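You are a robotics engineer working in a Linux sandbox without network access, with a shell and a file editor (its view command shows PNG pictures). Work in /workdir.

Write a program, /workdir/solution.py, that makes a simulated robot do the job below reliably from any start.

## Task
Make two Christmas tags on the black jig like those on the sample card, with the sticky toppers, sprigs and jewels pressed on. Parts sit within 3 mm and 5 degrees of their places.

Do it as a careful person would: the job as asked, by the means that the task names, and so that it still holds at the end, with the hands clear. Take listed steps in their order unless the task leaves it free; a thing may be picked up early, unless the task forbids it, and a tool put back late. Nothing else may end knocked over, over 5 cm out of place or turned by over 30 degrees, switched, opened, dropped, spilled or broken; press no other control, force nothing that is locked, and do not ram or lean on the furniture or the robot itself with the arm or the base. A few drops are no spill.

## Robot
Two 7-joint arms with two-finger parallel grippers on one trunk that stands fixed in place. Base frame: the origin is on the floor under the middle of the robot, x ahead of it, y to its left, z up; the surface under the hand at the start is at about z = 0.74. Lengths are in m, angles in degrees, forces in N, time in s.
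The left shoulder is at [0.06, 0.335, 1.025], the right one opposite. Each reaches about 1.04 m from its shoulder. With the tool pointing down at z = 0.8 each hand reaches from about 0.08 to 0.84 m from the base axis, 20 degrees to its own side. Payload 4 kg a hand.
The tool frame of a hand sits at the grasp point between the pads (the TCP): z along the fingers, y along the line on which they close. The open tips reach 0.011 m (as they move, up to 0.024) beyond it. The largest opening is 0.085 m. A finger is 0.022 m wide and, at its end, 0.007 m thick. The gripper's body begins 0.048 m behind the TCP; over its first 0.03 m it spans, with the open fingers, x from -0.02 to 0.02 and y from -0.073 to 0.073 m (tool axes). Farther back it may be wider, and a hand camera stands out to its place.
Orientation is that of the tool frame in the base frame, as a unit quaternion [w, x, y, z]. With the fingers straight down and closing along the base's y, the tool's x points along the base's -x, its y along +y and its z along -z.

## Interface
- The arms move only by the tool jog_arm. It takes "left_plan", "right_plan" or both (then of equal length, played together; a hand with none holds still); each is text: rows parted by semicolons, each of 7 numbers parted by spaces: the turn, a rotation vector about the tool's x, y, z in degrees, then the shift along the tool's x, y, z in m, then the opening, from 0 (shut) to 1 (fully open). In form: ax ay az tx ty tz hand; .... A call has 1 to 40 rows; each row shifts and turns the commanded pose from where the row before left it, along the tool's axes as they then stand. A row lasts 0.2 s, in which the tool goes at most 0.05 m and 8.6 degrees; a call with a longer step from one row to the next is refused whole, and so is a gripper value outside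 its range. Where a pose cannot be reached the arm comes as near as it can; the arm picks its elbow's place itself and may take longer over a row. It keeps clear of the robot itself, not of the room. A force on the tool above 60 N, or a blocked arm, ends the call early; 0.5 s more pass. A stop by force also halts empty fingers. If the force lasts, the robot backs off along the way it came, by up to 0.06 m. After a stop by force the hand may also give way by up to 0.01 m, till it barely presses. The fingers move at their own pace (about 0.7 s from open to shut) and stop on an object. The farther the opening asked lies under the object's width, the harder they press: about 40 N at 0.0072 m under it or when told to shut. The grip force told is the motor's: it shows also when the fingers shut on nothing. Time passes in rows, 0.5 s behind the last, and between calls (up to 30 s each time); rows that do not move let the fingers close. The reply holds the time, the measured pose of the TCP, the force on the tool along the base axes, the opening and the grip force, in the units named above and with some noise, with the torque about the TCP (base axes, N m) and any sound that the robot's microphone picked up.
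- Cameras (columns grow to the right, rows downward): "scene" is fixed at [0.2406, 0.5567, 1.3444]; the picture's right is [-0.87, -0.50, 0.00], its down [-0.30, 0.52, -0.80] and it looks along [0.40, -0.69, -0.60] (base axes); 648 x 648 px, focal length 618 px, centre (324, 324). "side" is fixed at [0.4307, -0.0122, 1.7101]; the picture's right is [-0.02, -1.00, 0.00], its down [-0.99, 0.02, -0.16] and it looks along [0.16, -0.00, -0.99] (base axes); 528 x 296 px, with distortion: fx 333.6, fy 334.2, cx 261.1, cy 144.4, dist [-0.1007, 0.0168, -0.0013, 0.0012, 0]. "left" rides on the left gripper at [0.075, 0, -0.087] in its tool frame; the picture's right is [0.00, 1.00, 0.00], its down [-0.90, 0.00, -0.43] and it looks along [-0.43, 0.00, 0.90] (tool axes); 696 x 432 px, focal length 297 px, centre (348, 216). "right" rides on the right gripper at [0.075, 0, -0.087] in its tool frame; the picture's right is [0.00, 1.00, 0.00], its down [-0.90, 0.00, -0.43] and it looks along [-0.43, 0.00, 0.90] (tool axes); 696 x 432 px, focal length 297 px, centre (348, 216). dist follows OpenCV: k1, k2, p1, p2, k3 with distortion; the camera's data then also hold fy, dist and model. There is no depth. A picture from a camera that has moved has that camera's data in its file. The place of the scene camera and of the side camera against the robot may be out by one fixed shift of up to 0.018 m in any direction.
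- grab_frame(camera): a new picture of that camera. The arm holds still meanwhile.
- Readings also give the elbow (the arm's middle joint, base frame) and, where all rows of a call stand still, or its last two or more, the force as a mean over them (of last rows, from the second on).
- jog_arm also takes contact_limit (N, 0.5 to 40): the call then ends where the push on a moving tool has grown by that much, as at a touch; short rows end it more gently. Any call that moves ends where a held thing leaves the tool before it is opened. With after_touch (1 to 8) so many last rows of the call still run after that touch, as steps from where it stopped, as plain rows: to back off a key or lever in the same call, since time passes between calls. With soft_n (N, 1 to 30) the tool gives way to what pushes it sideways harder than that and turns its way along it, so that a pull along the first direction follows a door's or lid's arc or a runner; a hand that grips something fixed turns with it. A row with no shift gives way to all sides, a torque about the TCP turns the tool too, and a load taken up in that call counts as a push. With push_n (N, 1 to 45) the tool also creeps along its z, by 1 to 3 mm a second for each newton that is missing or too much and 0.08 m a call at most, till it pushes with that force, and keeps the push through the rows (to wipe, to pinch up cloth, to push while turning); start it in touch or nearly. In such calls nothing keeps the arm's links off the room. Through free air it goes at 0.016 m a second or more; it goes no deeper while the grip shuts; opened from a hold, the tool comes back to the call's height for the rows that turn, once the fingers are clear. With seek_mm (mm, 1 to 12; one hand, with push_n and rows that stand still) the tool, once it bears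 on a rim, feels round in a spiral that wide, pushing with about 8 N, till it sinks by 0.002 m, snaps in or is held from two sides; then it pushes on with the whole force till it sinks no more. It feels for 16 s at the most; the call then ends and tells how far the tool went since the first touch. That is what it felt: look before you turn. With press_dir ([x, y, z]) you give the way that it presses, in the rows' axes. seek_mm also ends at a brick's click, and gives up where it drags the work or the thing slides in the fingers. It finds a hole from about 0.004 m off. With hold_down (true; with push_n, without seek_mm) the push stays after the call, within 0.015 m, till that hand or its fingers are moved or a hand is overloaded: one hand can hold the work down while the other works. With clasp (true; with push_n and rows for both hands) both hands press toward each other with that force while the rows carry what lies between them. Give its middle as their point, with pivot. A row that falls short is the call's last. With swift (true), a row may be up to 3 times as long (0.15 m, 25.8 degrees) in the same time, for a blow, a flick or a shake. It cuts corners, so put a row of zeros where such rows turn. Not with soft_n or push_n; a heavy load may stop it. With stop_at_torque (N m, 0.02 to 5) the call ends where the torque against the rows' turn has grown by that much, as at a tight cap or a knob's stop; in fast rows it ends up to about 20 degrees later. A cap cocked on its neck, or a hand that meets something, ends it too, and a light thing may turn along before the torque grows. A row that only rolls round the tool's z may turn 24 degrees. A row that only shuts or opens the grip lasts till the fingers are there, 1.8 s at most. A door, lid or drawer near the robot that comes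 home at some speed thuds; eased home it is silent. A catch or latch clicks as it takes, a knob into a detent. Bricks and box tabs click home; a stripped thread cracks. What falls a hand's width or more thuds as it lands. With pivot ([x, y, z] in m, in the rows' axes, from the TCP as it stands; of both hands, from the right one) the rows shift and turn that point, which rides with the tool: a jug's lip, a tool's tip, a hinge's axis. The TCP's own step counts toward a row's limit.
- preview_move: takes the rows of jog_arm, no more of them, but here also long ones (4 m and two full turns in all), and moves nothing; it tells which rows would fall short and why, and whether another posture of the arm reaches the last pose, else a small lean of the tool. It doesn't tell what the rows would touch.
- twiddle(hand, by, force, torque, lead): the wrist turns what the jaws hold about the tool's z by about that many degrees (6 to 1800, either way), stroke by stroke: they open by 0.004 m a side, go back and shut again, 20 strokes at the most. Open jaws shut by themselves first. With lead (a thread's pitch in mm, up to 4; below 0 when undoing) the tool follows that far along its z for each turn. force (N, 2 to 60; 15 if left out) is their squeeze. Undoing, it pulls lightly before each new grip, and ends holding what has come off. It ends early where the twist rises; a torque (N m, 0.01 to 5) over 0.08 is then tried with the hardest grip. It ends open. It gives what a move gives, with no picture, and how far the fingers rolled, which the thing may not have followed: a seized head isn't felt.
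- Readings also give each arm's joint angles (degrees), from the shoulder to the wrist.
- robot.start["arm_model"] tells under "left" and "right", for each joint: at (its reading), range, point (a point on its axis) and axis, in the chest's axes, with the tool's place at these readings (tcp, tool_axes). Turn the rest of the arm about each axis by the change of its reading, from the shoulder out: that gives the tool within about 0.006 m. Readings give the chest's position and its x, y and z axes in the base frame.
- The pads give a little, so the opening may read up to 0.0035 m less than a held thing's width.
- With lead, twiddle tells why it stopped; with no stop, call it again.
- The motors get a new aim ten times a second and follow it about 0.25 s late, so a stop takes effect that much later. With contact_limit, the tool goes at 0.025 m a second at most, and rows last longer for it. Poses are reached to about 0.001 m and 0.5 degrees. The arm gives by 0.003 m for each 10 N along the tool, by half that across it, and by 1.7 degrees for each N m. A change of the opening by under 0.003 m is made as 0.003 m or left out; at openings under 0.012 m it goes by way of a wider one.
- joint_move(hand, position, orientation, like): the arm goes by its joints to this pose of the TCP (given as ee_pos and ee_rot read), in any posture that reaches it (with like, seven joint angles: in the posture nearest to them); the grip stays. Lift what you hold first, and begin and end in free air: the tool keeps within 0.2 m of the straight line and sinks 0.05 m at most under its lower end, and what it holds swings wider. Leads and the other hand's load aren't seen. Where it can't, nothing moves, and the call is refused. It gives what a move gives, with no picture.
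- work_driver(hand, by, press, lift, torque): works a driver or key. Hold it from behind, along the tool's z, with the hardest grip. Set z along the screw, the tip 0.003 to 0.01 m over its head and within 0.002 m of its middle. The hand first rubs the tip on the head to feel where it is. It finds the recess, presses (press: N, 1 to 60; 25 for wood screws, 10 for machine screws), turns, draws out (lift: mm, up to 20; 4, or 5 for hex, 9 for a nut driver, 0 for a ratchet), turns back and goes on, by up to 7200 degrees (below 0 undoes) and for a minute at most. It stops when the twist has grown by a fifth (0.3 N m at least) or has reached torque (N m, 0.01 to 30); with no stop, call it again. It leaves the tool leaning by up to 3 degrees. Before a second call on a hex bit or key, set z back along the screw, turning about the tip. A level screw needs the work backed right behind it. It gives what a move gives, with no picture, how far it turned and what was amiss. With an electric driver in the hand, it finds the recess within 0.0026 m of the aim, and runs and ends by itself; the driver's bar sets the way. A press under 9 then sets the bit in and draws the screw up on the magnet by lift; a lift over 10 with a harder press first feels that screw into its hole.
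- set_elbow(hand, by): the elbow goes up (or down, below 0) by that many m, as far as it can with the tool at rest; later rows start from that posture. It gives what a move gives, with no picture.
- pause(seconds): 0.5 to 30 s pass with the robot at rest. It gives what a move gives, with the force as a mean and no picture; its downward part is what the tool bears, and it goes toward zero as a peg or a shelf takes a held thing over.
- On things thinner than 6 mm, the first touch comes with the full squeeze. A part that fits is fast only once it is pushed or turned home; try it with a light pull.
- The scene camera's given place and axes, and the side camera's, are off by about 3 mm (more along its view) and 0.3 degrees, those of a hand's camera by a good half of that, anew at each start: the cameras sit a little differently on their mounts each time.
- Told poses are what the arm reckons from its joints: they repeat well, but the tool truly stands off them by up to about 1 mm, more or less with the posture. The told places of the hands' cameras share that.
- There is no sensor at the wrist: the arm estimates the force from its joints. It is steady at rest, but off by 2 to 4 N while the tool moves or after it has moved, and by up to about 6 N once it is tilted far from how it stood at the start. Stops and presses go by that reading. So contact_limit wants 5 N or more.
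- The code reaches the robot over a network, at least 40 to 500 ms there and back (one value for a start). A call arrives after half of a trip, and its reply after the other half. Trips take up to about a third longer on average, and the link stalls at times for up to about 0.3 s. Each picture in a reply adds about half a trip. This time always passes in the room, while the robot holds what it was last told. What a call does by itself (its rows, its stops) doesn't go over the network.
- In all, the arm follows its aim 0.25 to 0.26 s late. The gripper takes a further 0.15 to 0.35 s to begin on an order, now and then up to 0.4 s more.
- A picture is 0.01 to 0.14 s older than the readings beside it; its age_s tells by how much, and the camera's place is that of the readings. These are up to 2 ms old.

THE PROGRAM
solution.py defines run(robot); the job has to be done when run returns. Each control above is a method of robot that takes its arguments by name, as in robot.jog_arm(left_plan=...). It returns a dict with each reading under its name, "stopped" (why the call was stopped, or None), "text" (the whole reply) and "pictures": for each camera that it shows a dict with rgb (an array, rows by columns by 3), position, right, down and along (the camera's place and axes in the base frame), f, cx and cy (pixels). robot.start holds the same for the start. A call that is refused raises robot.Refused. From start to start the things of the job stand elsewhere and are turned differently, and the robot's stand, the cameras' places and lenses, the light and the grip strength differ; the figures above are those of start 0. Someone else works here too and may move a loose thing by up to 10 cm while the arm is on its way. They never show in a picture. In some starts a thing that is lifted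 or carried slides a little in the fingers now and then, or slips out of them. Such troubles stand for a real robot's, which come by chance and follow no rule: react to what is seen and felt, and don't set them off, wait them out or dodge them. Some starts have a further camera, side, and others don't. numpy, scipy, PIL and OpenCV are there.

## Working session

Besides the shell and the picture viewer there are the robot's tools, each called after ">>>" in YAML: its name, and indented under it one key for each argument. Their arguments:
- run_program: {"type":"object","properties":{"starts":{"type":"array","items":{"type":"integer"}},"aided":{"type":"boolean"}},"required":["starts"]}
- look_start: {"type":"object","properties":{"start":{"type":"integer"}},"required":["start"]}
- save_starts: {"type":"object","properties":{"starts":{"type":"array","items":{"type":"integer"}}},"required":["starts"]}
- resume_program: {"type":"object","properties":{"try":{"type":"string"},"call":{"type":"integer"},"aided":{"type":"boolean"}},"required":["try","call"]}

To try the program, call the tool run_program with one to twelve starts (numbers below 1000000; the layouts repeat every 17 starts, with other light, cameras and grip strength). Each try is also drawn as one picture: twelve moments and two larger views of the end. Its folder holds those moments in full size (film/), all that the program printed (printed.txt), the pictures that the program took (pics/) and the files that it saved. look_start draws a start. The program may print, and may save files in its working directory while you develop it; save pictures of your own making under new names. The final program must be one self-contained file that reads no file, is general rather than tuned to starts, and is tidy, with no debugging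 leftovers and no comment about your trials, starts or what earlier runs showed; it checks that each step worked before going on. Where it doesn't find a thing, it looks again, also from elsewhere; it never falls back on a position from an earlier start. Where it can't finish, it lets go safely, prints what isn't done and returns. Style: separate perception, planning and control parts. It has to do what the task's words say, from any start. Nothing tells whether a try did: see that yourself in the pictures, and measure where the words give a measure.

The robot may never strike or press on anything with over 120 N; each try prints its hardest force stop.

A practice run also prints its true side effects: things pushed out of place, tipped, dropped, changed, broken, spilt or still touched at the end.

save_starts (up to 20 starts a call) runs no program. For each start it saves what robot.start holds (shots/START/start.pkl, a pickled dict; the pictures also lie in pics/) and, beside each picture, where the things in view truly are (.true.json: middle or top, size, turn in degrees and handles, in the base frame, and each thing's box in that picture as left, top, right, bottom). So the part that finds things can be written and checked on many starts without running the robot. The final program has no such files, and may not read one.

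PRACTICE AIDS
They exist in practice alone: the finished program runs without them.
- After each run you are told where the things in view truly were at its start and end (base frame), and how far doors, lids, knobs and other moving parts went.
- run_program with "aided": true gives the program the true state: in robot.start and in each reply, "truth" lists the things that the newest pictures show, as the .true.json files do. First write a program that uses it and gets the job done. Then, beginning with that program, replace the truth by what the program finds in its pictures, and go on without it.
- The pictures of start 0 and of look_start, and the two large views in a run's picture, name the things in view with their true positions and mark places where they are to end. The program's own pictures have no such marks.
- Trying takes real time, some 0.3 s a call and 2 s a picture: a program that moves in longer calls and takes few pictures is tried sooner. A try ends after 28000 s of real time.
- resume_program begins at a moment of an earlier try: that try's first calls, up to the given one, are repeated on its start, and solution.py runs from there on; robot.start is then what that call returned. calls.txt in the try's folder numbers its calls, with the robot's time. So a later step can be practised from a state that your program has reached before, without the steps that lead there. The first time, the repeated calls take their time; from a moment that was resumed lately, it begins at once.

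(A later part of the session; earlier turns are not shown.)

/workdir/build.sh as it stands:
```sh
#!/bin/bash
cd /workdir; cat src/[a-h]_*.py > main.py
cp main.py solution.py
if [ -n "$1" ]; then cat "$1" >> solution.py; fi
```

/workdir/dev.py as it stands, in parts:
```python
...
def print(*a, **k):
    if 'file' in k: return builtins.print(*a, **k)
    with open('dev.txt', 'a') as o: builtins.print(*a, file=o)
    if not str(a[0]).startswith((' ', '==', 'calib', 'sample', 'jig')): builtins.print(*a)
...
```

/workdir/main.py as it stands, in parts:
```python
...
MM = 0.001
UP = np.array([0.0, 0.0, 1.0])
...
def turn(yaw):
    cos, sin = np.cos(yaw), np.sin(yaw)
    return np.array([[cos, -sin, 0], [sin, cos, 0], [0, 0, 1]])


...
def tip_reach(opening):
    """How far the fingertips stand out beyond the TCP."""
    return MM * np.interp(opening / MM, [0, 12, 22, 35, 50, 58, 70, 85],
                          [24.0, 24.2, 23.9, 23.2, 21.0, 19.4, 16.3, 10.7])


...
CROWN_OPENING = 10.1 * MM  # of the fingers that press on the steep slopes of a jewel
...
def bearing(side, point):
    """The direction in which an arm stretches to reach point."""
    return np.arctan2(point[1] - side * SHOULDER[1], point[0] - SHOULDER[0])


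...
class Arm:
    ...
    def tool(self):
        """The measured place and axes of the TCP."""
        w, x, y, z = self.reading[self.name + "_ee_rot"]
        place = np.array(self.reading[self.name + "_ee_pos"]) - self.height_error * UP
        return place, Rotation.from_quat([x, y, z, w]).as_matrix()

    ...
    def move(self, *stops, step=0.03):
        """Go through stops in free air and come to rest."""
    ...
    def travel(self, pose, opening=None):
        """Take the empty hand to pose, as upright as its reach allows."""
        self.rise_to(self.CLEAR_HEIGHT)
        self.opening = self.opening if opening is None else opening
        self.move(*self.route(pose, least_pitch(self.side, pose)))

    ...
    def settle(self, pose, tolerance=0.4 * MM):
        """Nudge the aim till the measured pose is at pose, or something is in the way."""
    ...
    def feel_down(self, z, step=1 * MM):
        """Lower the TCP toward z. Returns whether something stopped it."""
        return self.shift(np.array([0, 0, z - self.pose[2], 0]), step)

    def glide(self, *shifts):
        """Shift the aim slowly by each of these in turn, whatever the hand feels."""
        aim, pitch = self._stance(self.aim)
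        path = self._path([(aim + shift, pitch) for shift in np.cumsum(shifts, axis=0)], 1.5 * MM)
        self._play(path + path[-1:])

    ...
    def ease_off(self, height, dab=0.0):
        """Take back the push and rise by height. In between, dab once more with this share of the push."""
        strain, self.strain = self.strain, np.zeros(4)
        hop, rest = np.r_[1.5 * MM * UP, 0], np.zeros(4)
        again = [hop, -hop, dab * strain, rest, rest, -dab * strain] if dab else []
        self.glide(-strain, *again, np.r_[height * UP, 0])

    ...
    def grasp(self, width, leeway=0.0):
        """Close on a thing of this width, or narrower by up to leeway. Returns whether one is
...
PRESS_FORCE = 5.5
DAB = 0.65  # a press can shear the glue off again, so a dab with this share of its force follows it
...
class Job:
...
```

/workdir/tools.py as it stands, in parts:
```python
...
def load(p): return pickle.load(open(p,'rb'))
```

>>> resume_program:
  try: "092_start73"
  call: 471
  aided: true

```text
start 73: the program ran to its end; ended at 930 s after 29 calls; force stops 0; side effects: joy burgundy is still touched; picture: runs/100_start73/film.png
truly, at the start (base frame, m): thick rainbow tag middle [0.59, 0.241, 0.763], turned -84.0 degrees; white joy topper middle [0.444, 0.192, 0.765], turned -84.0 degrees; fir sprig middle [0.632, 0.173, 0.765], turned -84.0 degrees; berry sprig middle [0.578, 0.166, 0.765], turned -84.0 degrees; silver jewel middle [0.523, 0.16, 0.765], turned -84.0 degrees; thick burgundy tag middle [0.613, -0.202, 0.763], turned -85.0 degrees; gold joy topper middle [0.461, -0.182, 0.765], turned -85.0 degrees; gold jewel middle [0.641, -0.126, 0.765], turned -85.0 degrees; gold jewel middle [0.586, -0.131, 0.765], turned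 -85.0 degrees; gold jewel middle [0.532, -0.136, 0.765], turned -85.0 degrees; burgundy trimmings board middle [0.545, -0.175, 0.751], turned -85.0 degrees; letter s block middle [0.495, -0.29, 0.752], turned -85.0 degrees; letter x block middle [0.575, -0.29, 0.752], turned -93.0 degrees; rainbow trimmings board middle [0.529, 0.201, 0.751], turned -84.0 degrees; letter e block middle [0.655, -0.29, 0.752], turned -95.0 degrees; red album page middle [0.509, 0.38, 0.757], turned -90.0 degrees
truly, at the end (base frame, m): thick rainbow tag middle [0.397, 0.15, 0.754], turned -90.0 degrees; white joy topper middle [0.392, 0.15, 0.756], turned -90.0 degrees; fir sprig middle [0.426, 0.153, 0.764], turned -82.0 degrees; berry sprig middle [0.357, 0.16, 0.748], turned -90.0 degrees; silver jewel middle [0.366, 0.132, 0.75], turned 55.0 degrees; thick burgundy tag middle [0.634, -0.199, 0.947], turned -90.0 degrees; gold joy topper middle [0.63, -0.199, 0.945], turned -90.0 degrees; gold jewel middle [0.624, -0.216, 0.92], turned -90.0 degrees; gold jewel middle [0.622, -0.192, 0.908], turned -90.0 degrees; gold jewel middle [0.635, -0.184, 0.979], turned -90.0 degrees; burgundy trimmings board middle [0.545, -0.175, 0.751], turned -85.0 degrees; letter e block middle [0.655, -0.29, 0.752], turned -95.0 degrees; letter x block middle [0.575, -0.29, 0.752], turned -93.0 degrees; letter s block middle [0.495, -0.29, 0.752], turned -85.0 degrees; letter a block middle [0.655, -0.355, 0.752], turned -92.0 degrees; red wedge middle [0.575, -0.355, 0.75], turned -90.0 degrees
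FINAL thick rainbow tag z [0.756, 0.758] white jo 1.0/0, fir spri 0.4/-0, berry 1.1/0, silver j 1.0/144
BONDS tilt 80 moved on the tag, mm: white jo 0.7, fir spri 0.1, berry sp 0.1, silver j 0.4
FINAL thick burgundy tag z [0.756, 0.758] gold joy 1.2/1, gold jew 1.0/1, gold jew 0.9/1, gold jew 1.2/1
BONDS tilt 80 moved on the tag, mm: gold joy 0.2, gold jew 0.4, gold jew 0.5, gold jew 0.4
```

>>> resume_program:
  try: "092_start78"
  call: 521
  aided: true

```text
start 78: the program ran to its end; ended at 913 s after 30 calls; force stops 0; side effects: joy burgundy is still touched; picture: runs/101_start78/film.png
truly, at the start (base frame, m): thick rainbow tag middle [0.739, 0.29, 0.763], turned -90.0 degrees; white joy topper middle [0.589, 0.258, 0.765], turned -90.0 degrees; fir sprig middle [0.774, 0.218, 0.765], turned -90.0 degrees; berry sprig middle [0.719, 0.217, 0.765], turned -90.0 degrees; silver jewel middle [0.664, 0.217, 0.765], turned -90.0 degrees; thick burgundy tag middle [0.713, -0.172, 0.763], turned -99.0 degrees; gold joy topper middle [0.57, -0.117, 0.765], turned -99.0 degrees; gold jewel middle [0.759, -0.105, 0.765], turned -99.0 degrees; gold jewel middle [0.705, -0.097, 0.765], turned -99.0 degrees; gold jewel middle [0.65, -0.088, 0.765], turned -99.0 degrees; letter s block middle [0.545, -0.24, 0.752], turned -85.0 degrees; letter x block middle [0.625, -0.24, 0.752], turned -93.0 degrees; letter r block middle [0.545, -0.305, 0.752], turned -88.0 degrees; burgundy trimmings board middle [0.654, -0.129, 0.751], turned -99.0 degrees; red wedge middle [0.625, -0.305, 0.75], turned -90.0 degrees; letter e block middle [0.705, -0.24, 0.752], turned -95.0 degrees
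truly, at the end (base frame, m): thick rainbow tag middle [0.401, 0.151, 0.741], turned -90.0 degrees; white joy topper middle [0.397, 0.151, 0.745], turned -89.0 degrees; fir sprig middle [0.433, 0.154, 0.744], turned -81.0 degrees; berry sprig middle [0.361, 0.159, 0.744], turned -89.0 degrees; silver jewel middle [0.369, 0.132, 0.745], turned 19.0 degrees; thick burgundy tag middle [0.636, -0.2, 0.946], turned -90.0 degrees; gold joy topper middle [0.632, -0.2, 0.942], turned -90.0 degrees; gold jewel middle [0.638, -0.185, 0.977], turned -90.0 degrees; gold jewel middle [0.627, -0.218, 0.918], turned -90.0 degrees; gold jewel middle [0.625, -0.193, 0.906], turned -90.0 degrees; letter x block middle [0.625, -0.24, 0.752], turned -93.0 degrees; letter s block middle [0.545, -0.24, 0.752], turned -85.0 degrees; burgundy trimmings board middle [0.654, -0.13, 0.751], turned -99.0 degrees; red wedge middle [0.625, -0.305, 0.75], turned -90.0 degrees; letter r block middle [0.545, -0.305, 0.752], turned -88.0 degrees; letter a block middle [0.705, -0.305, 0.752], turned -92.0 degrees
FINAL thick rainbow tag z [0.756, 0.758] white jo 0.2/0, fir spri 1.8/1, berry 0.7/0, silver j 1.6/109
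BONDS tilt 80 moved on the tag, mm: white jo 1.2, fir spri 0.9, berry sp 0.4, silver j 0.4
FINAL thick burgundy tag z [0.756, 0.758] gold joy 0.3/1, gold jew 0.4/1, gold jew 0.8/1, gold jew 0.6/1
BONDS tilt 80 moved on the tag, mm: gold joy 0.1, gold jew 0.6, gold jew 1.0, gold jew 0.5
```

>>> resume_program:
  try: "092_start79"
  call: 475
  aided: true

```text
start 79: the program ran to its end; ended at 993 s after 29 calls; force stops 0; side effects: joy burgundy is still touched; picture: runs/102_start79/film.png
truly, at the start (base frame, m): thick rainbow tag middle [0.561, 0.198, 0.763], turned -81.0 degrees; white joy topper middle [0.418, 0.142, 0.765], turned -81.0 degrees; fir sprig middle [0.607, 0.133, 0.765], turned -81.0 degrees; berry sprig middle [0.552, 0.123, 0.765], turned -81.0 degrees; silver jewel middle [0.498, 0.114, 0.765], turned -81.0 degrees; thick burgundy tag middle [0.659, -0.264, 0.763], turned -88.0 degrees; gold joy topper middle [0.508, -0.237, 0.765], turned -88.0 degrees; gold jewel middle [0.691, -0.19, 0.765], turned -88.0 degrees; gold jewel middle [0.636, -0.192, 0.765], turned -88.0 degrees; gold jewel middle [0.581, -0.194, 0.765], turned -88.0 degrees; rainbow trimmings board middle [0.502, 0.155, 0.751], turned -81.0 degrees; red album page middle [0.509, 0.33, 0.757], turned -90.0 degrees; gold album cover middle [0.595, 0.33, 0.757], turned -90.0 degrees; page rest middle [0.595, 0.33, 0.748], turned -90.0 degrees; blue album page middle [0.681, 0.33, 0.757], turned -90.0 degrees; letter s block middle [0.495, -0.34, 0.752], turned -85.0 degrees
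truly, at the end (base frame, m): thick rainbow tag middle [0.401, 0.151, 0.762], turned -90.0 degrees; white joy topper middle [0.397, 0.151, 0.765], turned -90.0 degrees; fir sprig middle [0.43, 0.153, 0.773], turned -82.0 degrees; berry sprig middle [0.36, 0.159, 0.756], turned -88.0 degrees; silver jewel middle [0.369, 0.132, 0.758], turned 54.0 degrees; thick burgundy tag middle [0.633, -0.2, 0.947], turned -90.0 degrees; gold joy topper middle [0.629, -0.199, 0.944], turned -90.0 degrees; gold jewel middle [0.622, -0.193, 0.907], turned -90.0 degrees; gold jewel middle [0.624, -0.216, 0.918], turned -90.0 degrees; gold jewel middle [0.634, -0.185, 0.978], turned -90.0 degrees; burgundy trimmings board middle [0.593, -0.232, 0.751], turned -88.0 degrees; letter e block middle [0.655, -0.34, 0.752], turned -95.0 degrees; letter x block middle [0.575, -0.34, 0.752], turned -93.0 degrees; red album page middle [0.509, 0.33, 0.757], turned -90.0 degrees; letter s block middle [0.495, -0.34, 0.752], turned -85.0 degrees; sample card middle [0.685, -0.025, 0.745], turned -90.0 degrees
FINAL thick rainbow tag z [0.756, 0.758] white jo 2.4/0, fir spri 0.4/-0, berry 0.4/1, silver j 1.0/143
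BONDS tilt 80 moved on the tag, mm: white jo 0.9, fir spri 0.9, berry sp 0.8, silver j 0.9
FINAL thick burgundy tag z [0.756, 0.758] gold joy 1.2/0, gold jew 0.6/0, gold jew 0.8/1, gold jew 0.4/1
BONDS tilt 80 moved on the tag, mm: gold joy 0.0, gold jew 0.8, gold jew 0.9, gold jew 0.7
```

```bash
cd /workdir && ./build.sh && cmp solution.py runs/092_start66/solution.py && echo restored
```

```text
restored
```

```bash
cd /workdir && cat src/d_planning.py
```

```text
# --------------------------------------------------------------------------------------
# Planning
# --------------------------------------------------------------------------------------

@dataclass(frozen=True)
class Part:
    """A kind of part and how it may be handled."""
    shape: Shape
    step: int     # the leaflet's step in which it is put on
    holds: tuple  # (yaw of the hand, middle of the contact along the pad, allowed shifts of the pad)
    wall: float   # height of the sides that the pads can bear on
    clearance: float = 1.1 * MM  # of the fingertips over its underside, to keep them off the glue

    def face_down(self):
        mirrored = tuple((np.pi - yaw, middle, shifts) for yaw, middle, shifts in self.holds)
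        return Part(self.shape.back, self.step, mirrored, self.shape.height)


def holds(*rows):
    """Holds in degrees and mm, each also with the hand turned half round."""
    return tuple((np.radians(yaw + half), sign * middle * MM, tuple(MM * np.array(shifts)))
                 for yaw, middle, shifts in rows for half, sign in ((0, 1), (180, -1)))


TAG_HOLDS = holds((0, 0, (0, -12, 12, -24, 24)))
TOPPER_HOLDS = holds((0, 10, (0,)))
SPRIG_SHIFTS = (0, -2, 2, -4, 4, -6, 6)
JEWEL_HOLDS = holds(*((yaw, 0, SPRIG_SHIFTS) for yaw in range(-90, 90, 9)))

TAGS = [Part(shape, 2, TAG_HOLDS, 2 * MM, -6 * MM) for shape in (BURGUNDY_TAG, RAINBOW_TAG)]

# What goes on each tag, in an order that leaves room for the fingers.
TRIMMINGS = {
    RAINBOW_TAG: [Part(BERRY_SPRIG, 3, holds((90, -2, (0,)), (0, 0, SPRIG_SHIFTS)), 3.8 * MM),
                  Part(FIR_SPRIG, 3, holds((0, 0, SPRIG_SHIFTS)), 3.8 * MM),
                  Part(WHITE_TOPPER, 3, TOPPER_HOLDS, 4.2 * MM),
                  Part(SILVER_JEWEL, 4, JEWEL_HOLDS, Jewel.WALL)],
    BURGUNDY_TAG: [Part(GOLD_TOPPER, 3, TOPPER_HOLDS, 4.2 * MM),
                   *3 * [Part(GOLD_JEWEL, 4, JEWEL_HOLDS, Jewel.WALL)]],
}

APPROACH_GAP = 3.5 * MM
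RELEASE_GAP = 1.8 * MM
DODGE = 0.7 * MM
LEAST_OVERLAP = 1.9 * MM   # of a pad and the side that it bears on
PEDESTAL_ROOM = 6 * MM     # for the fingertips under the edge of a part on its pedestal
REACH_MARGIN = MM * np.array([4, 0, 20, 0])
CROWN_OPENING = 10.1 * MM  # of the fingers that press on the steep slopes of a jewel
PITCHES = np.radians([0, *(sign * size for size in (3, 6, 9, 12, 15, 18, 21, 24) for sign in (1, -1))])
RESCUE_PITCHES = np.radians([0, 14, -14, 25, -25, 40, -40])
SLACKS = MM * np.array([2.5, 1.4, 0.5])  # between the fingers and what lies round a fallen part


@dataclass
class Grip:
    """How a thing is held: the TCP's pose in the thing's frame, the hand's pitch, and the width held."""
    pose: np.ndarray
    pitch: float
    width: float

    @property
    def clearance(self):
        """The height of the fingertips' lowest corner over the thing's underside."""
        return self.pose[2] - tip_drop(self.width, self.pitch)

    @property
    def depth(self):
        """How far the fingertips stand out under the thing."""
        return max(-self.clearance, 0)


@dataclass
class Transfer:
    """A way to take a part and to lay it."""
    grip: Grip
    gap: float                 # between each finger and the part on the way down to it
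    spin: float = 0.0          # the turn that a jewel is taken to have when gripped
    offset: np.ndarray = None  # from the part's place, to make room for the fingers


@dataclass
class Rescue(Transfer):
    """A way to take a fallen part as it lies, so as to put it down where it can be taken well."""
    spot: np.ndarray = None
    turn_over: bool = False


@dataclass
class Drag(Transfer):
    """A way to draw a thing along under the shut fingertips, so as to make room round a fallen tag."""
    start: np.ndarray = None
    legs: list = None


def tool_axes(yaw, pitch):
    """Fingers down; at yaw 0 they close along y and a pitch leans their tips forward."""
    cos, sin = np.cos(pitch), np.sin(pitch)
    return turn(yaw) @ np.array([[-cos, 0, sin], [0, 1, 0], [-sin, 0, -cos]])


def beyond_reach(side, pose, pitch):
    """The level vector by which pose lies beyond the reach of the left (1) or right (-1) arm."""
    wrist = pose[:3] - WRIST_TO_TCP * tool_axes(pose[3], pitch)[:, 2] - SHOULDER * [1, side, 1]
    out = np.hypot(wrist[0], wrist[1])
    return wrist * [1, 1, 0] * max(1 - np.sqrt(WRIST_REACH ** 2 - wrist[2] ** 2) / out, 0)


def least_pitch(side, pose):
    """The smallest pitch that brings the hand as near to pose as any does."""
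    pitches = np.radians([0, 5, -5, 10, -10, 15, -15, 20, -20, 25, -25])
    return min(pitches, key=lambda pitch: np.linalg.norm(beyond_reach(side, pose, pitch)) + 0.08 * abs(pitch))


def bearing(side, point):
    """The direction in which an arm stretches to reach point."""
    return np.arctan2(point[1] - side * SHOULDER[1], point[0] - SHOULDER[0])


def unwound(side, yaw):
    """The yaw on the one turn that this arm's wrist has: mostly to its own side."""
    return side * (wrap(side * yaw - np.radians(125)) + np.radians(125))


def easy_yaw(side, point):
    """A yaw that looks ahead and keeps the wrist off its stop."""
    return side * max(side * bearing(side, point) + np.radians(12), 0)


def awkwardness(side, tcp):
    """A cost for turning the hand far from ahead, or toward the wrist's stop."""
    past_stop = side * (bearing(side, tcp) - unwound(side, tcp[3]))
    return 0.5 * unwound(side, tcp[3]) ** 2 + 25 * max(past_stop, 0)


def make_grip(part, yaw, middle, shift, pitch, room):
    """The grip on a part with this much room under it, or None where the pads would not get enough of it."""
    outline = part.shape.outline @ turn(yaw)[:2, :2]
    across = outline[np.abs(outline[:, 0] - middle - shift) < FINGER_HALF_WIDTH, 1]
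    slope = np.sin(pitch)
    highest = part.wall - LEAST_OVERLAP + shift * slope - FINGER_HALF_WIDTH * abs(slope)
    if highest < -room:
        return None
    tip_height = np.clip(part.clearance, -room, highest) + FINGER_HALF_WIDTH * abs(slope)
    tip = np.array([middle + shift, (across.max() + across.min()) / 2, tip_height])
    tcp = tip - tip_reach(np.ptp(across)) * np.array([slope, 0, -np.cos(pitch)])
    return Grip(np.r_[turn(yaw) @ tcp, yaw], pitch, np.ptp(across))


def finger_room(tcp, grip, gap, obstacles):
    """How far each finger, opened by gap, stays from obstacles (n, 2); below 0 where it meets them."""
    local = (obstacles - tcp[:2]) @ turn(tcp[3])[:2, :2]
    along = np.abs(local[:, :1] - (tip_reach(grip.width) - 3 * MM) * np.sin(grip.pitch)) - FINGER_HALF_WIDTH
    half = (FINGER_THICKNESS + gap) / 2
    across = np.abs(local[:, 1:] * [1, -1] - grip.width / 2 - half) - half
    outside = np.hypot(np.maximum(along, 0), np.maximum(across, 0))
    return np.min(outside + np.minimum(np.maximum(along, across), 0), axis=0, initial=np.inf)


def finger_middles(tcp, opening):
    """The spots (2, 2) under the middles of the two fingers."""
    return np.array([compose(tcp, [0, side * (opening + FINGER_THICKNESS) / 2, 0, 0])[:2] for side in (-1, 1)])


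def crowding(tcp, grip, gap, obstacles):
    """A cost for fingers that come near obstacles."""
    return float(np.sum(np.maximum(3.5 - finger_room(tcp, grip, gap, obstacles) / MM, 0) ** 2))


def reaches(side, ends, grip):
    """Whether the arm reaches a thing, with this grip, at all of the poses ends."""
    return not any(beyond_reach(side, compose(end, grip.pose) + REACH_MARGIN, grip.pitch).any() for end in ends)


def reachable_grip(part, side, ends, hold, room):
    """The most upright grip of this hold with which the arm reaches the part at all of ends."""
    for pitch in PITCHES:
        grip = make_grip(part, *hold, pitch, room)
        if grip and reaches(side, ends, grip):
            return grip
    return None


def plan_transfers(part, side, source, target, near_source, near_target, raised):
    """Ways for an arm to take a part from source to target past obstacles, best first.
    raised tells that the part lies on its pedestal, with room under its edges."""
    near_source, near_target = (points[np.linalg.norm(points - pose[:2], axis=1) < 0.06]
                                for points, pose in ((near_source, source), (near_target, target)))
    plans = []
    for (yaw, middle, shifts), spin in itertools.product(part.holds, range(part.shape.symmetry)):
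        spun = source + [0, 0, 0, 2 * np.pi * spin / part.shape.symmetry]
        for shift in shifts:
            grip = reachable_grip(part, side, (spun, target), (yaw, middle, shift), PEDESTAL_ROOM * raised)
            if grip is None:
                continue
            taking = compose(spun, grip.pose)
            if finger_room(taking, grip, RELEASE_GAP, near_source).min() < 0:
                continue
            room = finger_room(taking, grip, 0, near_source).min()
            gap = np.clip(room - 1 * MM, RELEASE_GAP, APPROACH_GAP)
            cost = (30 * abs(grip.pitch) + 0.5 * abs(shift) / MM + 5 * max(part.clearance - grip.clearance, 0) / MM
                    + 2 * (spin != 0) + awkwardness(side, taking) + crowding(taking, grip, APPROACH_GAP, near_source))
            for dodge in (0, -DODGE, DODGE):
                offset = np.r_[turn(yaw) @ [0, dodge, 0], 0]
                laying = compose(compose(target, offset), grip.pose)
                extra = 2 * (dodge != 0) + awkwardness(side, laying) + crowding(laying, grip, RELEASE_GAP, near_target)
                plans.append((cost + extra, Transfer(grip, gap, spun[3] - source[3], offset)))
    return [plan for _, plan in sorted(plans, key=lambda item: item[0])]


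def meeting_heights(along, heights, pitch, half_width):
    """How high the middle of a fingertip that comes straight down is when the finger meets
    points that lie along its width and at heights."""
    ahead, lean = along * (np.sign(pitch) or 1), abs(pitch) + 1e-6
    under = np.minimum(-ahead * np.tan(lean), (half_width + ahead * np.cos(lean)) / np.sin(lean))
    return np.where(ahead < half_width * np.cos(lean), heights + under, -np.inf)


def pinch(rim, ground, pitch, slack):
    """Lower the fingers on both sides of a rim till they stand on the ground, and close them.
    Both are points in the hand's level frame. Returns a cost, the middle of the fingertips and
    the width held; or None where that gives no hold."""
    floor = TABLE + FINGER_HALF_WIDTH * abs(np.sin(pitch))
    between = rim[meeting_heights(rim[:, 0], rim[:, 2], pitch, FINGER_HALF_WIDTH) > floor, 1]
    if len(between) < 8 or not 8 * MM < np.ptp(between) < MAX_OPENING - 12 * MM:
        return None
    middle, width = (between.max() + between.min()) / 2, np.ptp(between)
    beside = np.abs(ground[:, 1] - middle) - width / 2
    heights = meeting_heights(ground[:, 0], ground[:, 2], pitch, FINGER_HALF_WIDTH + slack)
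    heights -= np.maximum(beside - (FINGER_THICKNESS + 1 * MM + 2 * slack), 0) / FINGER_TAPER
    tip = np.array([0, middle, heights[beside > 1 * MM + slack].max(initial=floor)])
    if heights[beside > 0.5 * MM].max(initial=floor) > tip[2] + 1 * MM:
        return None
    x, y, z = ((rim - tip) @ tool_axes(0, pitch)).T
    overlap = np.minimum(-z, FINGER_HALF_WIDTH - np.abs(x))
    contacts = [(side * y > width / 2 - 0.5 * MM) & (overlap > 1.3 * MM) for side in (-1, 1)]
    if not all(contact.any() for contact in contacts):
        return None
    skew = cKDTree(rim[contacts[0], ::2]).query(rim[contacts[1], ::2])[0].min() / width
    shallow = max(3 - min(overlap[contact].max() for contact in contacts) / MM, 0)
    return (20 * skew + (3 if pitch else 6) * shallow, tip, width) if skew < 0.45 else None


def plan_rescues(part, side, pose, spot, ground, snags):
    """Ways for an arm to take a part that lies at pose, on and among ground (n, 3), to spot; best first."""
    shape, plans = part.shape, []
    ground = ground[np.linalg.norm(ground[:, :2] - pose[:2], axis=1) < shape.radius + 0.03]
    rim = spread(pose, np.pad(shape.outline, ((0, 0), (0, 1)), constant_values=part.wall))[0]
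    snags = np.vstack([np.empty((0, 2)), *snags])
    yaws = pose[3] + np.radians(range(0, 360, 180 if shape.is_large else 10))
    shares = np.linspace(-1, 1, 45 if shape.is_large else 15)
    pitches = RESCUE_PITCHES[part.wall < 3 * MM:]  # only a pad's corner gets low enough for a thin edge
    for yaw, pitch, share in itertools.product(yaws, pitches, shares):
        shift = share * (0.9 * shape.radius + 4 * MM) + np.sign(pitch) * 6 * MM
        frame = compose(np.r_[pose[:2], 0, yaw], [shift, 0, 0, 0])
        local = [(points - frame[:3]) @ turn(yaw) for points in (rim, ground)]
        for slack in SLACKS:
            found = pinch(*local, pitch, slack)
            if found:
                cost, tip, width = found
                tcp = compose(frame, np.r_[tip - tip_reach(width) * tool_axes(0, pitch)[:, 2], 0])
                grip = Grip(relative(pose, tcp), pitch, width)
                if reaches(side, (pose, spot), grip):
                    near_snags = np.linalg.norm(finger_middles(tcp, width)[:, None] - snags, axis=-1) / (7 * MM)
                    cost += (15 * abs(pitch) + 5 * abs(share) - 3 * slack / MM + awkwardness(side, tcp)
                             + 4 * np.exp(-near_snags ** 2).sum())
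                    plans.append((cost, Rescue(grip, 1 * MM + slack, spot=spot)))
                break
    return [plan for _, plan in sorted(plans, key=lambda item: item[0])]


def cross_grip(shape, grip):
    """Where a second hand can take a held thing crosswise: the middle of its upper side in the
    first hand's tool frame, and its width there."""
    outline = shape.outline @ turn(grip.pose[3])[:2, :2]
    across = outline[np.abs(outline[:, 1]) < 6 * MM, 0]
    middle = turn(grip.pose[3]) @ [(across.max() + across.min()) / 2, 0, shape.height]
    return (middle - grip.pose[:3]) @ tool_axes(grip.pose[3], grip.pitch), np.ptp(across)


def make_touch(shape, opening, yaw, shift, pitch):
    """How the fingertips bear on a laid part: opened, astride a jewel's crown, or shut on a flat top."""
    if opening:
        edge, height = -shift, np.interp(opening / 2, *shape.profile[:0:-1].T)
    else:
        edge, height = np.sign(pitch) * FINGER_HALF_WIDTH, shape.height
    tcp = height * UP - tool_axes(yaw, pitch) @ [edge, 0, tip_reach(opening)]
    return Grip(np.r_[tcp, yaw], pitch, opening)


def overlook(pose, touch):
    """The pose from which the hand sees, past its fingers, a part that it touches at pose."""
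    return compose(compose(pose, touch.pose), [0.018 * (touch.pitch < 0), 0, 0.035, 0])


def plan_press(shape, side, pose, obstacles, opening=0.0):
    """The best way for an arm to press on a part that lies at pose among obstacles, or None."""
    obstacles = obstacles[np.linalg.norm(obstacles - pose[:2], axis=1) < 0.04]
    options = []
    for yaw, shift in itertools.product(np.radians(range(0, 360, 15)), MM * np.array([0, -2.5, 2.5, -5, 5])):
        touches = (make_touch(shape, opening, yaw, shift, pitch) for pitch in PITCHES)
        touch = next((touch for touch in touches if reaches(side, [pose], touch)), None)
        if touch:
            tcp = compose(pose, touch.pose)
            overhang = max(2 * FINGER_HALF_WIDTH + 8 * MM - np.ptp(shape.outline @ turn(yaw)[:2, 0]), 0)
            options.append((30 * abs(touch.pitch) + (0.5 * abs(shift) + overhang) / MM + awkwardness(side, tcp)
                            + crowding(tcp, touch, 0, obstacles), touch))
    return min(options, key=lambda option: option[0], default=(0, None))[1]
```

```bash
cd /workdir && for f in $(ls runs/092_start69/pics/*_left.json | tail -24); do echo $f $(cut -c1-100 $f); done; sed -n 625,700p runs/092_start69/calls.txt | tr '\n' ';'; cat tmp/ps.sh; cat tmp/jstat.py; grep -n "Part(" -A3 src/c_models.py | head -50
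```

```text
runs/092_start69/pics/656_left.json {"position": [0.5646, 0.0602, 0.913], "right": [0.006, 1.0, 0.0015], "down": [0.9043, -0.0061, 0.426
runs/092_start69/pics/658_left.json {"position": [0.6083, -0.0138, 0.9133], "right": [-1.0, 0.003, 0.0045], "down": [0.0046, 0.9034, 0.4
runs/092_start69/pics/661_left.json {"position": [0.628, -0.0146, 0.9107], "right": [-0.8681, -0.4964, 0.0071], "down": [-0.4456, 0.7853
runs/092_start69/pics/667_left.json {"position": [0.6282, -0.0137, 0.8745], "right": [-0.8683, -0.4961, 0.0044], "down": [-0.4472, 0.786
runs/092_start69/pics/669_left.json {"position": [0.6294, -0.0141, 0.881], "right": [-0.8682, -0.4962, 0.0069], "down": [-0.4456, 0.7856
runs/092_start69/pics/671_left.json {"position": [0.6284, -0.0138, 0.9114], "right": [-0.8682, -0.4961, 0.0072], "down": [-0.4454, 0.785
runs/092_start69/pics/674_left.json {"position": [0.565, 0.0608, 0.9138], "right": [0.0044, 1.0, 0.0018], "down": [0.9049, -0.0047, 0.42
runs/092_start69/pics/676_left.json {"position": [0.6084, -0.0133, 0.9139], "right": [-1.0, 0.0058, 0.006], "down": [0.0078, 0.904, 0.42
runs/092_start69/pics/679_left.json {"position": [0.5465, 0.0674, 0.9109], "right": [-0.0023, 1.0, -0.0012], "down": [0.9035, 0.0026, 0.
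runs/092_start69/pics/684_left.json {"position": [0.5463, 0.0679, 0.8753], "right": [0.0061, 1.0, -0.0024], "down": [0.9023, -0.0045, 0.
runs/092_start69/pics/686_left.json {"position": [0.5465, 0.0677, 0.8803], "right": [0.0053, 1.0, -0.0006], "down": [0.904, -0.0046, 0.4
runs/092_start69/pics/688_left.json {"position": [0.5463, 0.0682, 0.9117], "right": [0.0059, 1.0, -0.0006], "down": [0.9041, -0.0051, 0.
runs/092_start69/pics/691_left.json {"position": [0.5779, 0.0697, 0.914], "right": [0.0026, 1.0, -0.0013], "down": [0.9063, -0.0019, 0.4
runs/092_start69/pics/693_left.json {"position": [0.6208, -0.0044, 0.9143], "right": [-1.0, 0.0049, 0.0048], "down": [0.0065, 0.9026, 0.
runs/092_start69/pics/696_left.json {"position": [0.6631, -0.0016, 0.9106], "right": [-0.9925, -0.1227, 0.0044], "down": [-0.1088, 0.895
runs/092_start69/pics/701_left.json {"position": [0.6623, -0.0019, 0.8753], "right": [-0.9945, -0.1053, 0.001], "down": [-0.0946, 0.8981
runs/092_start69/pics/703_left.json {"position": [0.663, -0.0012, 0.8802], "right": [-0.9945, -0.1051, 0.0054], "down": [-0.0925, 0.8974
runs/092_start69/pics/706_left.json {"position": [0.662, -0.0014, 0.9113], "right": [-0.9945, -0.105, 0.0055], "down": [-0.0924, 0.8973,
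runs/092_start69/pics/709_left.json {"position": [0.5956, 0.0708, 0.9146], "right": [0.0032, 1.0, 0.0], "down": [0.9058, -0.0029, 0.4238
runs/092_start69/pics/712_left.json {"position": [0.5816, 0.0036, 0.9122], "right": [-0.9999, 0.0158, 0.0051], "down": [0.0164, 0.9032,
runs/092_start69/pics/719_left.json {"position": [0.5811, 0.0049, 0.8755], "right": [-0.9998, 0.0171, -0.0007], "down": [0.0152, 0.9042,
runs/092_start69/pics/721_left.json {"position": [0.5814, 0.0047, 0.8799], "right": [-0.9998, 0.0171, 0.0034], "down": [0.0169, 0.9033,
runs/092_start69/pics/723_left.json {"position": [0.58, 0.0044, 0.9123], "right": [-0.9997, 0.026, 0.0022], "down": [0.0245, 0.9033, 0.4
runs/092_start69/pics/726_left.json {"position": [0.5598, 0.0739, 0.915], "right": [0.0065, 1.0, -0.0024], "down": [0.9047, -0.0048, 0.4
625 1385.3 s jog_arm;626 1388.6 s jog_arm;627 1388.7 s grab_frame;628 1391.0 s jog_arm;629 1392.0 s jog_arm;630 1392.9 s jog_arm;631 1394.7 s jog_arm;632 1394.9 s grab_frame;633 1399.2 s jog_arm;634 1399.4 s grab_frame;635 1401.3 s jog_arm;636 1401.4 s grab_frame;637 1403.0 s jog_arm;638 1404.2 s jog_arm;639 1404.4 s grab_frame;640 1408.3 s jog_arm;641 1408.5 s grab_frame;642 1410.8 s jog_arm;643 1412.1 s jog_arm;644 1412.2 s grab_frame;645 1414.3 s jog_arm;646 1415.4 s jog_arm;647 1417.2 s jog_arm;648 1418.5 s jog_arm;649 1418.6 s grab_frame;650 1423.0 s jog_arm;651 1423.1 s grab_frame;652 1425.0 s jog_arm;653 1425.1 s grab_frame;654 1426.6 s jog_arm;655 1430.0 s jog_arm;656 1430.2 s grab_frame;657 1432.8 s jog_arm;658 1436.0 s jog_arm;659 1436.2 s grab_frame;660 1438.3 s jog_arm;661 1439.3 s jog_arm;662 1440.2 s jog_arm;663 1441.0 s jog_arm;664 1441.9 s jog_arm;665 1443.8 s jog_arm;666 1443.9 s grab_frame;667 1448.3 s jog_arm;668 1448.4 s grab_frame;669 1450.3 s jog_arm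;670 1450.4 s grab_frame;671 1451.9 s jog_arm;672 1455.1 s jog_arm;673 1455.3 s grab_frame;674 1459.5 s jog_arm;675 1460.5 s jog_arm;676 1464.8 s jog_arm;677 1465.8 s jog_arm;678 1466.0 s grab_frame;679 1468.3 s jog_arm;680 1470.0 s jog_arm;681 1470.1 s grab_frame;682 1472.1 s jog_arm;683 1472.9 s jog_arm;684 1474.8 s jog_arm;685 1476.2 s jog_arm;686 1476.4 s grab_frame;687 1481.9 s jog_arm;688 1482.1 s grab_frame;689 1483.9 s jog_arm;690 1484.1 s grab_frame;691 1485.2 s jog_arm;692 1486.9 s jog_arm;693 1487.1 s grab_frame;694 1489.2 s jog_arm;695 1490.8 s jog_arm;696 1491.0 s grab_frame;697 1492.8 s jog_arm;698 1493.8 s jog_arm;699 1494.7 s jog_arm;700 1496.5 s jog_arm;#!/bin/bash
d=${1:-$(ls -d /workdir/runs/* | tail -1)}; echo $d
grep "press F\|followed\|BONDS\|felt" $d/dev.txt | sed 's/calls/c/; s/pitch//; s/followed//; s/press F//; s/(.*)//; s/call [0-9]*//; s/TRUE//; s/  */ /g' | awk '/^ \[/{printf "%s", $0; next} {print}' | cut -c1-130
import glob,re,collections
# per run: jewel presses (first press in block): width, dz, cling; and BONDS results
byrun=collections.OrderedDict()
for f in sorted(glob.glob('/workdir/runs/*/dev.txt')):
    r=f.split('/')[-2]; txt=open(f).read()
    d=byrun.setdefault(r[:3],dict(n=0,cl=0,w=[],ok=0,lost=0,ook=0,olost=0,on=0,ocl=0,F=[]))
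    for b in txt.split('\n== ')[1:]:
        h=b.split('\n')[0]
        m=re.findall(r'press F \[(.*?)\].*? w (\S+)',b)
        if not m: continue
        if 'jewel' in h.split(' on ')[0]:
            d['n']+=1; d['cl']+=len(m)>1 or 'CLING' in b; d['w'].append(float(m[0][1])); d['F'].append(float(m[0][0].split()[2]))
        else:
            d['on']+=1; d['ocl']+=len(m)>1 or 'CLING' in b
    for l in re.findall(r'BONDS tilt.*',txt):
        for k,v in re.findall(r'(gold j|silver|gold t|white |fir sp|berry ) (ok|LOST)',l):
            j='' if k in('gold j','silver') else 'o'
            d[j+('ok' if v=='ok' else 'lost')]+=1
import numpy as np
for r,d in byrun.items():
    if d['n'] or d['ok']: print(r,'jewel presses',d['n'],'cling',d['cl'],'w %.1f'%np.median(d['w'] or [0]),'F %.1f'%np.median(d['F'] or [0]),'bond ok',d['ok'],'lost',d['lost'],'| other presses',d['on'],'cling',d['ocl'],'ok',d['ook'],'lost',d['olost'])
```

```bash
cd /workdir && ./py tmp/jstat.py | tail -32; cat > tmp/sj.py <<'EOF'
import glob,json,cv2,numpy as np
rows=[]
for d in sorted(glob.glob('runs/092_start*')):
    fs=sorted(glob.glob(d+'/pics/*_left.json'),key=lambda p:int(p.split('/')[-1].split('_')[0]))
    C=[json.load(open(f)) for f in fs]; Z=np.array([c['position'] for c in C])
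    for i in range(1,len(fs)-2):
        if .003<Z[i+1,2]-Z[i,2]<.009 and .025<Z[i+2,2]-Z[i+1,2]<.036 and np.linalg.norm(Z[i+2]-Z[i-1])<.004:
            print(d,fs[i].split('/')[-1],'loaded-above',((Z[i]-Z[i+2])*1e3).round(1),'eased',((Z[i+1]-Z[i+2])*1e3).round(1),'right',C[i]['right'],'along z',C[i]['along'][2])
            rows.append(np.hstack([cv2.resize(cv2.imread(fs[k][:-4]+'png')[195:305,293:403],None,fx=2.4,fy=2.4,interpolation=cv2.INTER_CUBIC) for k in range(i-1,i+3)]))
            rows[-1]=np.clip(rows[-1]*(230/np.percentile(rows[-1],99)),0,255).astype('u1')
            cv2.putText(rows[-1],d[-2:],(4,20),0,.7,(0,255,255),2)
            break
while len(rows)%2: rows.append(rows[0]*0)
cv2.imwrite('tmp/sj.png',np.vstack([np.hstack(rows[i:i+2]) for i in range(0,len(rows),2)]))
EOF
./py tmp/sj.py
```

```text
041 jewel presses 16 cling 1 w 9.7 F 6.4 bond ok 14 lost 1 | other presses 14 cling 0 ok 12 lost 1
054 jewel presses 37 cling 2 w 10.8 F 5.0 bond ok 31 lost 0 | other presses 38 cling 3 ok 32 lost 0
065 jewel presses 5 cling 1 w 10.6 F 5.1 bond ok 3 lost 1 | other presses 10 cling 4 ok 5 lost 0
078 jewel presses 33 cling 4 w 10.6 F 5.1 bond ok 20 lost 0 | other presses 32 cling 3 ok 23 lost 0
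080 jewel presses 10 cling 0 w 10.5 F 5.0 bond ok 0 lost 0 | other presses 42 cling 2 ok 0 lost 0
081 jewel presses 0 cling 0 w 0.0 F 0.0 bond ok 3 lost 0 | other presses 0 cling 0 ok 0 lost 1
082 jewel presses 2 cling 0 w 10.5 F 5.0 bond ok 1 lost 0 | other presses 4 cling 0 ok 3 lost 0
083 jewel presses 58 cling 3 w 10.8 F 5.2 bond ok 35 lost 2 | other presses 53 cling 5 ok 39 lost 0
084 jewel presses 3 cling 0 w 11.2 F 4.2 bond ok 3 lost 0 | other presses 1 cling 0 ok 1 lost 0
085 jewel presses 35 cling 2 w 0.0 F 5.3 bond ok 30 lost 0 | other presses 3 cling 0 ok 10 lost 0
086 jewel presses 81 cling 21 w 8.8 F 7.4 bond ok 36 lost 0 | other presses 8 cling 0 ok 12 lost 0
087 jewel presses 38 cling 5 w 0.0 F 5.3 bond ok 30 lost 0 | other presses 3 cling 0 ok 10 lost 0
088 jewel presses 82 cling 29 w 0.0 F 5.3 bond ok 31 lost 1 | other presses 32 cling 2 ok 27 lost 3
089 jewel presses 50 cling 24 w 11.2 F 5.0 bond ok 14 lost 2 | other presses 7 cling 0 ok 10 lost 0
090 jewel presses 25 cling 2 w 0.0 F 5.2 bond ok 15 lost 0 | other presses 2 cling 0 ok 5 lost 0
runs/092_start66 369_left.json loaded-above [ -0.3   0.4 -37.2] eased [  0.5  -0.2 -30.9] right [-0.8666, -0.499, -0.0] along z -0.9053
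runs/092_start67 444_left.json loaded-above [ -0.2   0.4 -36.2] eased [  0.4  -0.3 -29.6] right [-0.8631, -0.505, -0.0005] along z -0.9052
runs/092_start68 373_left.json loaded-above [ -0.1   0.2 -35.9] eased [  0.   -0.6 -29.8] right [-0.8671, -0.4981, 0.0038] along z -0.9037
runs/092_start69 667_left.json loaded-above [ -0.2   0.1 -36.9] eased [  1.   -0.3 -30.4] right [-0.8683, -0.4961, 0.0044] along z -0.9048
runs/092_start70 350_left.json loaded-above [ -0.7   0.2 -36.7] eased [ -0.1   0.4 -30.9] right [-0.8673, -0.4979, 0.0013] along z -0.9042
runs/092_start72 359_left.json loaded-above [ -0.9   0.3 -38.9] eased [ -0.6   0.  -31.6] right [0.707, 0.7072, 0.0013] along z -0.901
runs/092_start73 394_left.json loaded-above [ -0.7   0.5 -36.2] eased [  0.    0.1 -29.9] right [-0.8632, -0.5049, -0.0037] along z -0.9042
runs/092_start78 368_left.json loaded-above [  0.8  -0.3 -37.1] eased [  1.2  -0.9 -30.8] right [-0.862, -0.5068, -0.001] along z -0.9051
runs/092_start79 398_left.json loaded-above [ -0.6   0.4 -36.5] eased [  0.2   0.2 -29.7] right [-0.8654, -0.501, 0.0019] along z -0.9056
runs/092_start81 365_left.json loaded-above [ -0.9   1.  -36.8] eased [  0.3   1.1 -30.2] right [-0.8665, -0.4992, -0.0039] along z -0.9051
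```

View /workdir/tmp/sj.png

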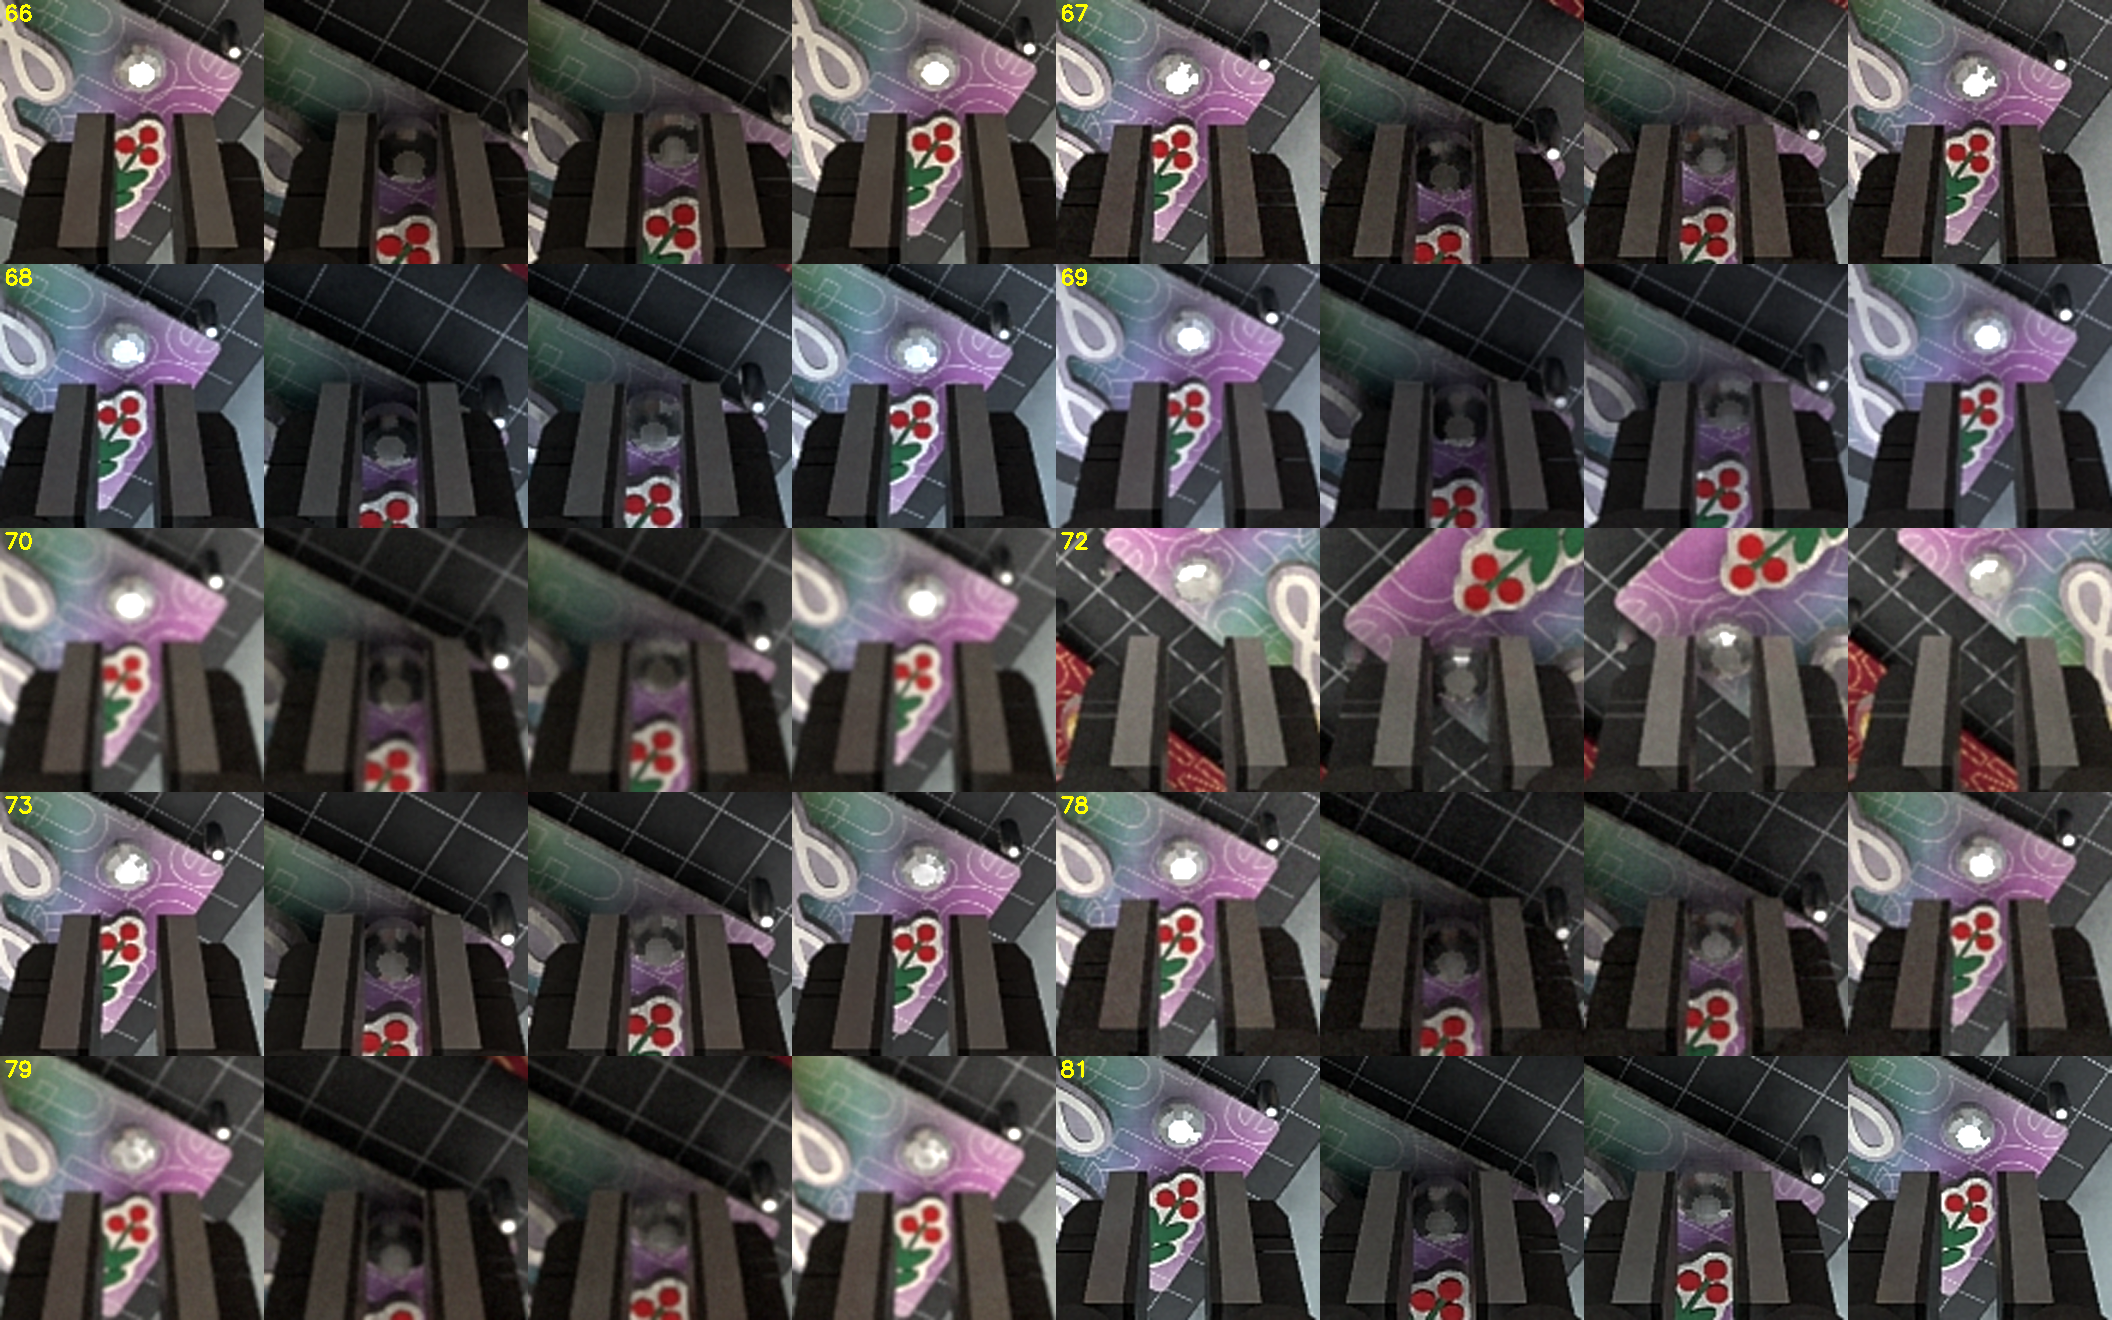

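```bash
cd /workdir && cat tmp/mk70.sh; ls -t tmp/*.py | head -20; cat > exp1.py <<'EOF'


# ======== experiment (not part of the final program) ========
def bond_test(job, side, name, put_back=False):
    robot = job.robot
    KEYS = ['gold joy', 'gold jewel', 'white joy', 'berry', 'fir sprig', 'silver jewel']
    tp = lambda t: np.r_[t['centre'], np.radians(t['yaw'] + 90)]
    arm = job.arm(side)
    def state():
        ts = robot.grab_frame(camera=arm.name)['truth']
        tag = [t for t in ts if name in t['name']][0]
        return tag, [t for t in ts if any(k in t['name'] for k in KEYS) and np.linalg.norm(np.array(t['centre']) - tag['centre']) < .05]
    arm.travel(np.array([.58, 0, .9, 0]), .066)
    pose = tp(state()[0])
    tcp = np.r_[pose[:2], .756 - .005 + tip_reach(.058), pose[3]]
    arm.travel(tcp + [0, 0, .04, 0], .066); tag, before = state()
    arm.feel_down(tcp[2], step=.003); arm.settle(tcp, .0007); arm.grasp(.058)
    local = lambda t: (np.array(t['centre']) - arm.tool[0]) @ arm.tool[1]
    was = [local(t) - local(tag) for t in before]
    arm.move((tcp + [0, 0, .02, 0], 0), step=.004)
    arm.move((np.array([.55, side * .2, .95, 0]), 0), step=.02)
    arm.move((np.array([.62, side * .2, .95, 0]), np.radians(80)), step=.02)
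    arm.reading = robot.pause(seconds=1); tag, after = state()
    key = lambda v: np.array([v[1], np.hypot(v[0], v[2])])
    print('BONDS tilt', tag['tilt'], 'moved on the tag, mm:', ', '.join('%s %.1f' % (k['name'][:8], 1e3 * min([np.linalg.norm(key(local(t) - local(tag)) - key(w)) for t in after if t['name'] == k['name']] + [.099])) for k, w in zip(before, was)))
def show(arm, what):
    print(what, arm.reading[arm.name + '_ee_pos'], arm.reading[arm.name + '_wrist_force'], arm.reading[arm.name + '_moment'], arm.width, arm.reading[arm.name + '_grip_force'])
VARIANT = 0
def run(robot):
    job = Job(robot); arm = job.arms[1]; arm.opening = CROWN_OPENING
    way = np.r_[turn(bearing(1, arm.pose)) @ [-arm.PUSH_LEAN, 0, -1], 0]
    arm.strain = strain = PRESS_FORCE * arm.GIVE * way
    show(arm, 'loaded')
    if VARIANT == 0: arm.ease_off(4.5 * MM, DAB)
    if VARIANT == 1: arm.ease_off(4.5 * MM)
    if VARIANT == 2:
        hop = np.r_[1.5 * MM * UP, 0]
        for name, s in (('unload', -strain), ('hop', hop), ('down', -hop), ('dab', DAB * strain), ('unload', -DAB * strain), ('up', 3 * hop)):
            arm.glide(s); show(arm, name)
    show(arm, 'eased')
    bond_test(job, 1, 'thick rainbow')
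EOF
./build.sh exp1.py
```

```text
#!/bin/bash
cd /workdir; ./build.sh; (cat main.py dev.py; ./py mkstate.py ${2:-083_start36}; echo "VARIANT = dict($1)"; cat tmp/x70.py) > solution.py
tmp/sj.py
tmp/endmont.py
tmp/solution_v13.py
tmp/chk92.py
tmp/x71.py
tmp/x70.py
tmp/e91.py
tmp/v59.py
tmp/sstat.py
tmp/kstat.py
tmp/e90.py
tmp/jstat.py
tmp/x62.py
tmp/e62.py
tmp/e61.py
tmp/s2.py
tmp/x61.py
tmp/e60.py
tmp/x60.py
tmp/s1.py
```

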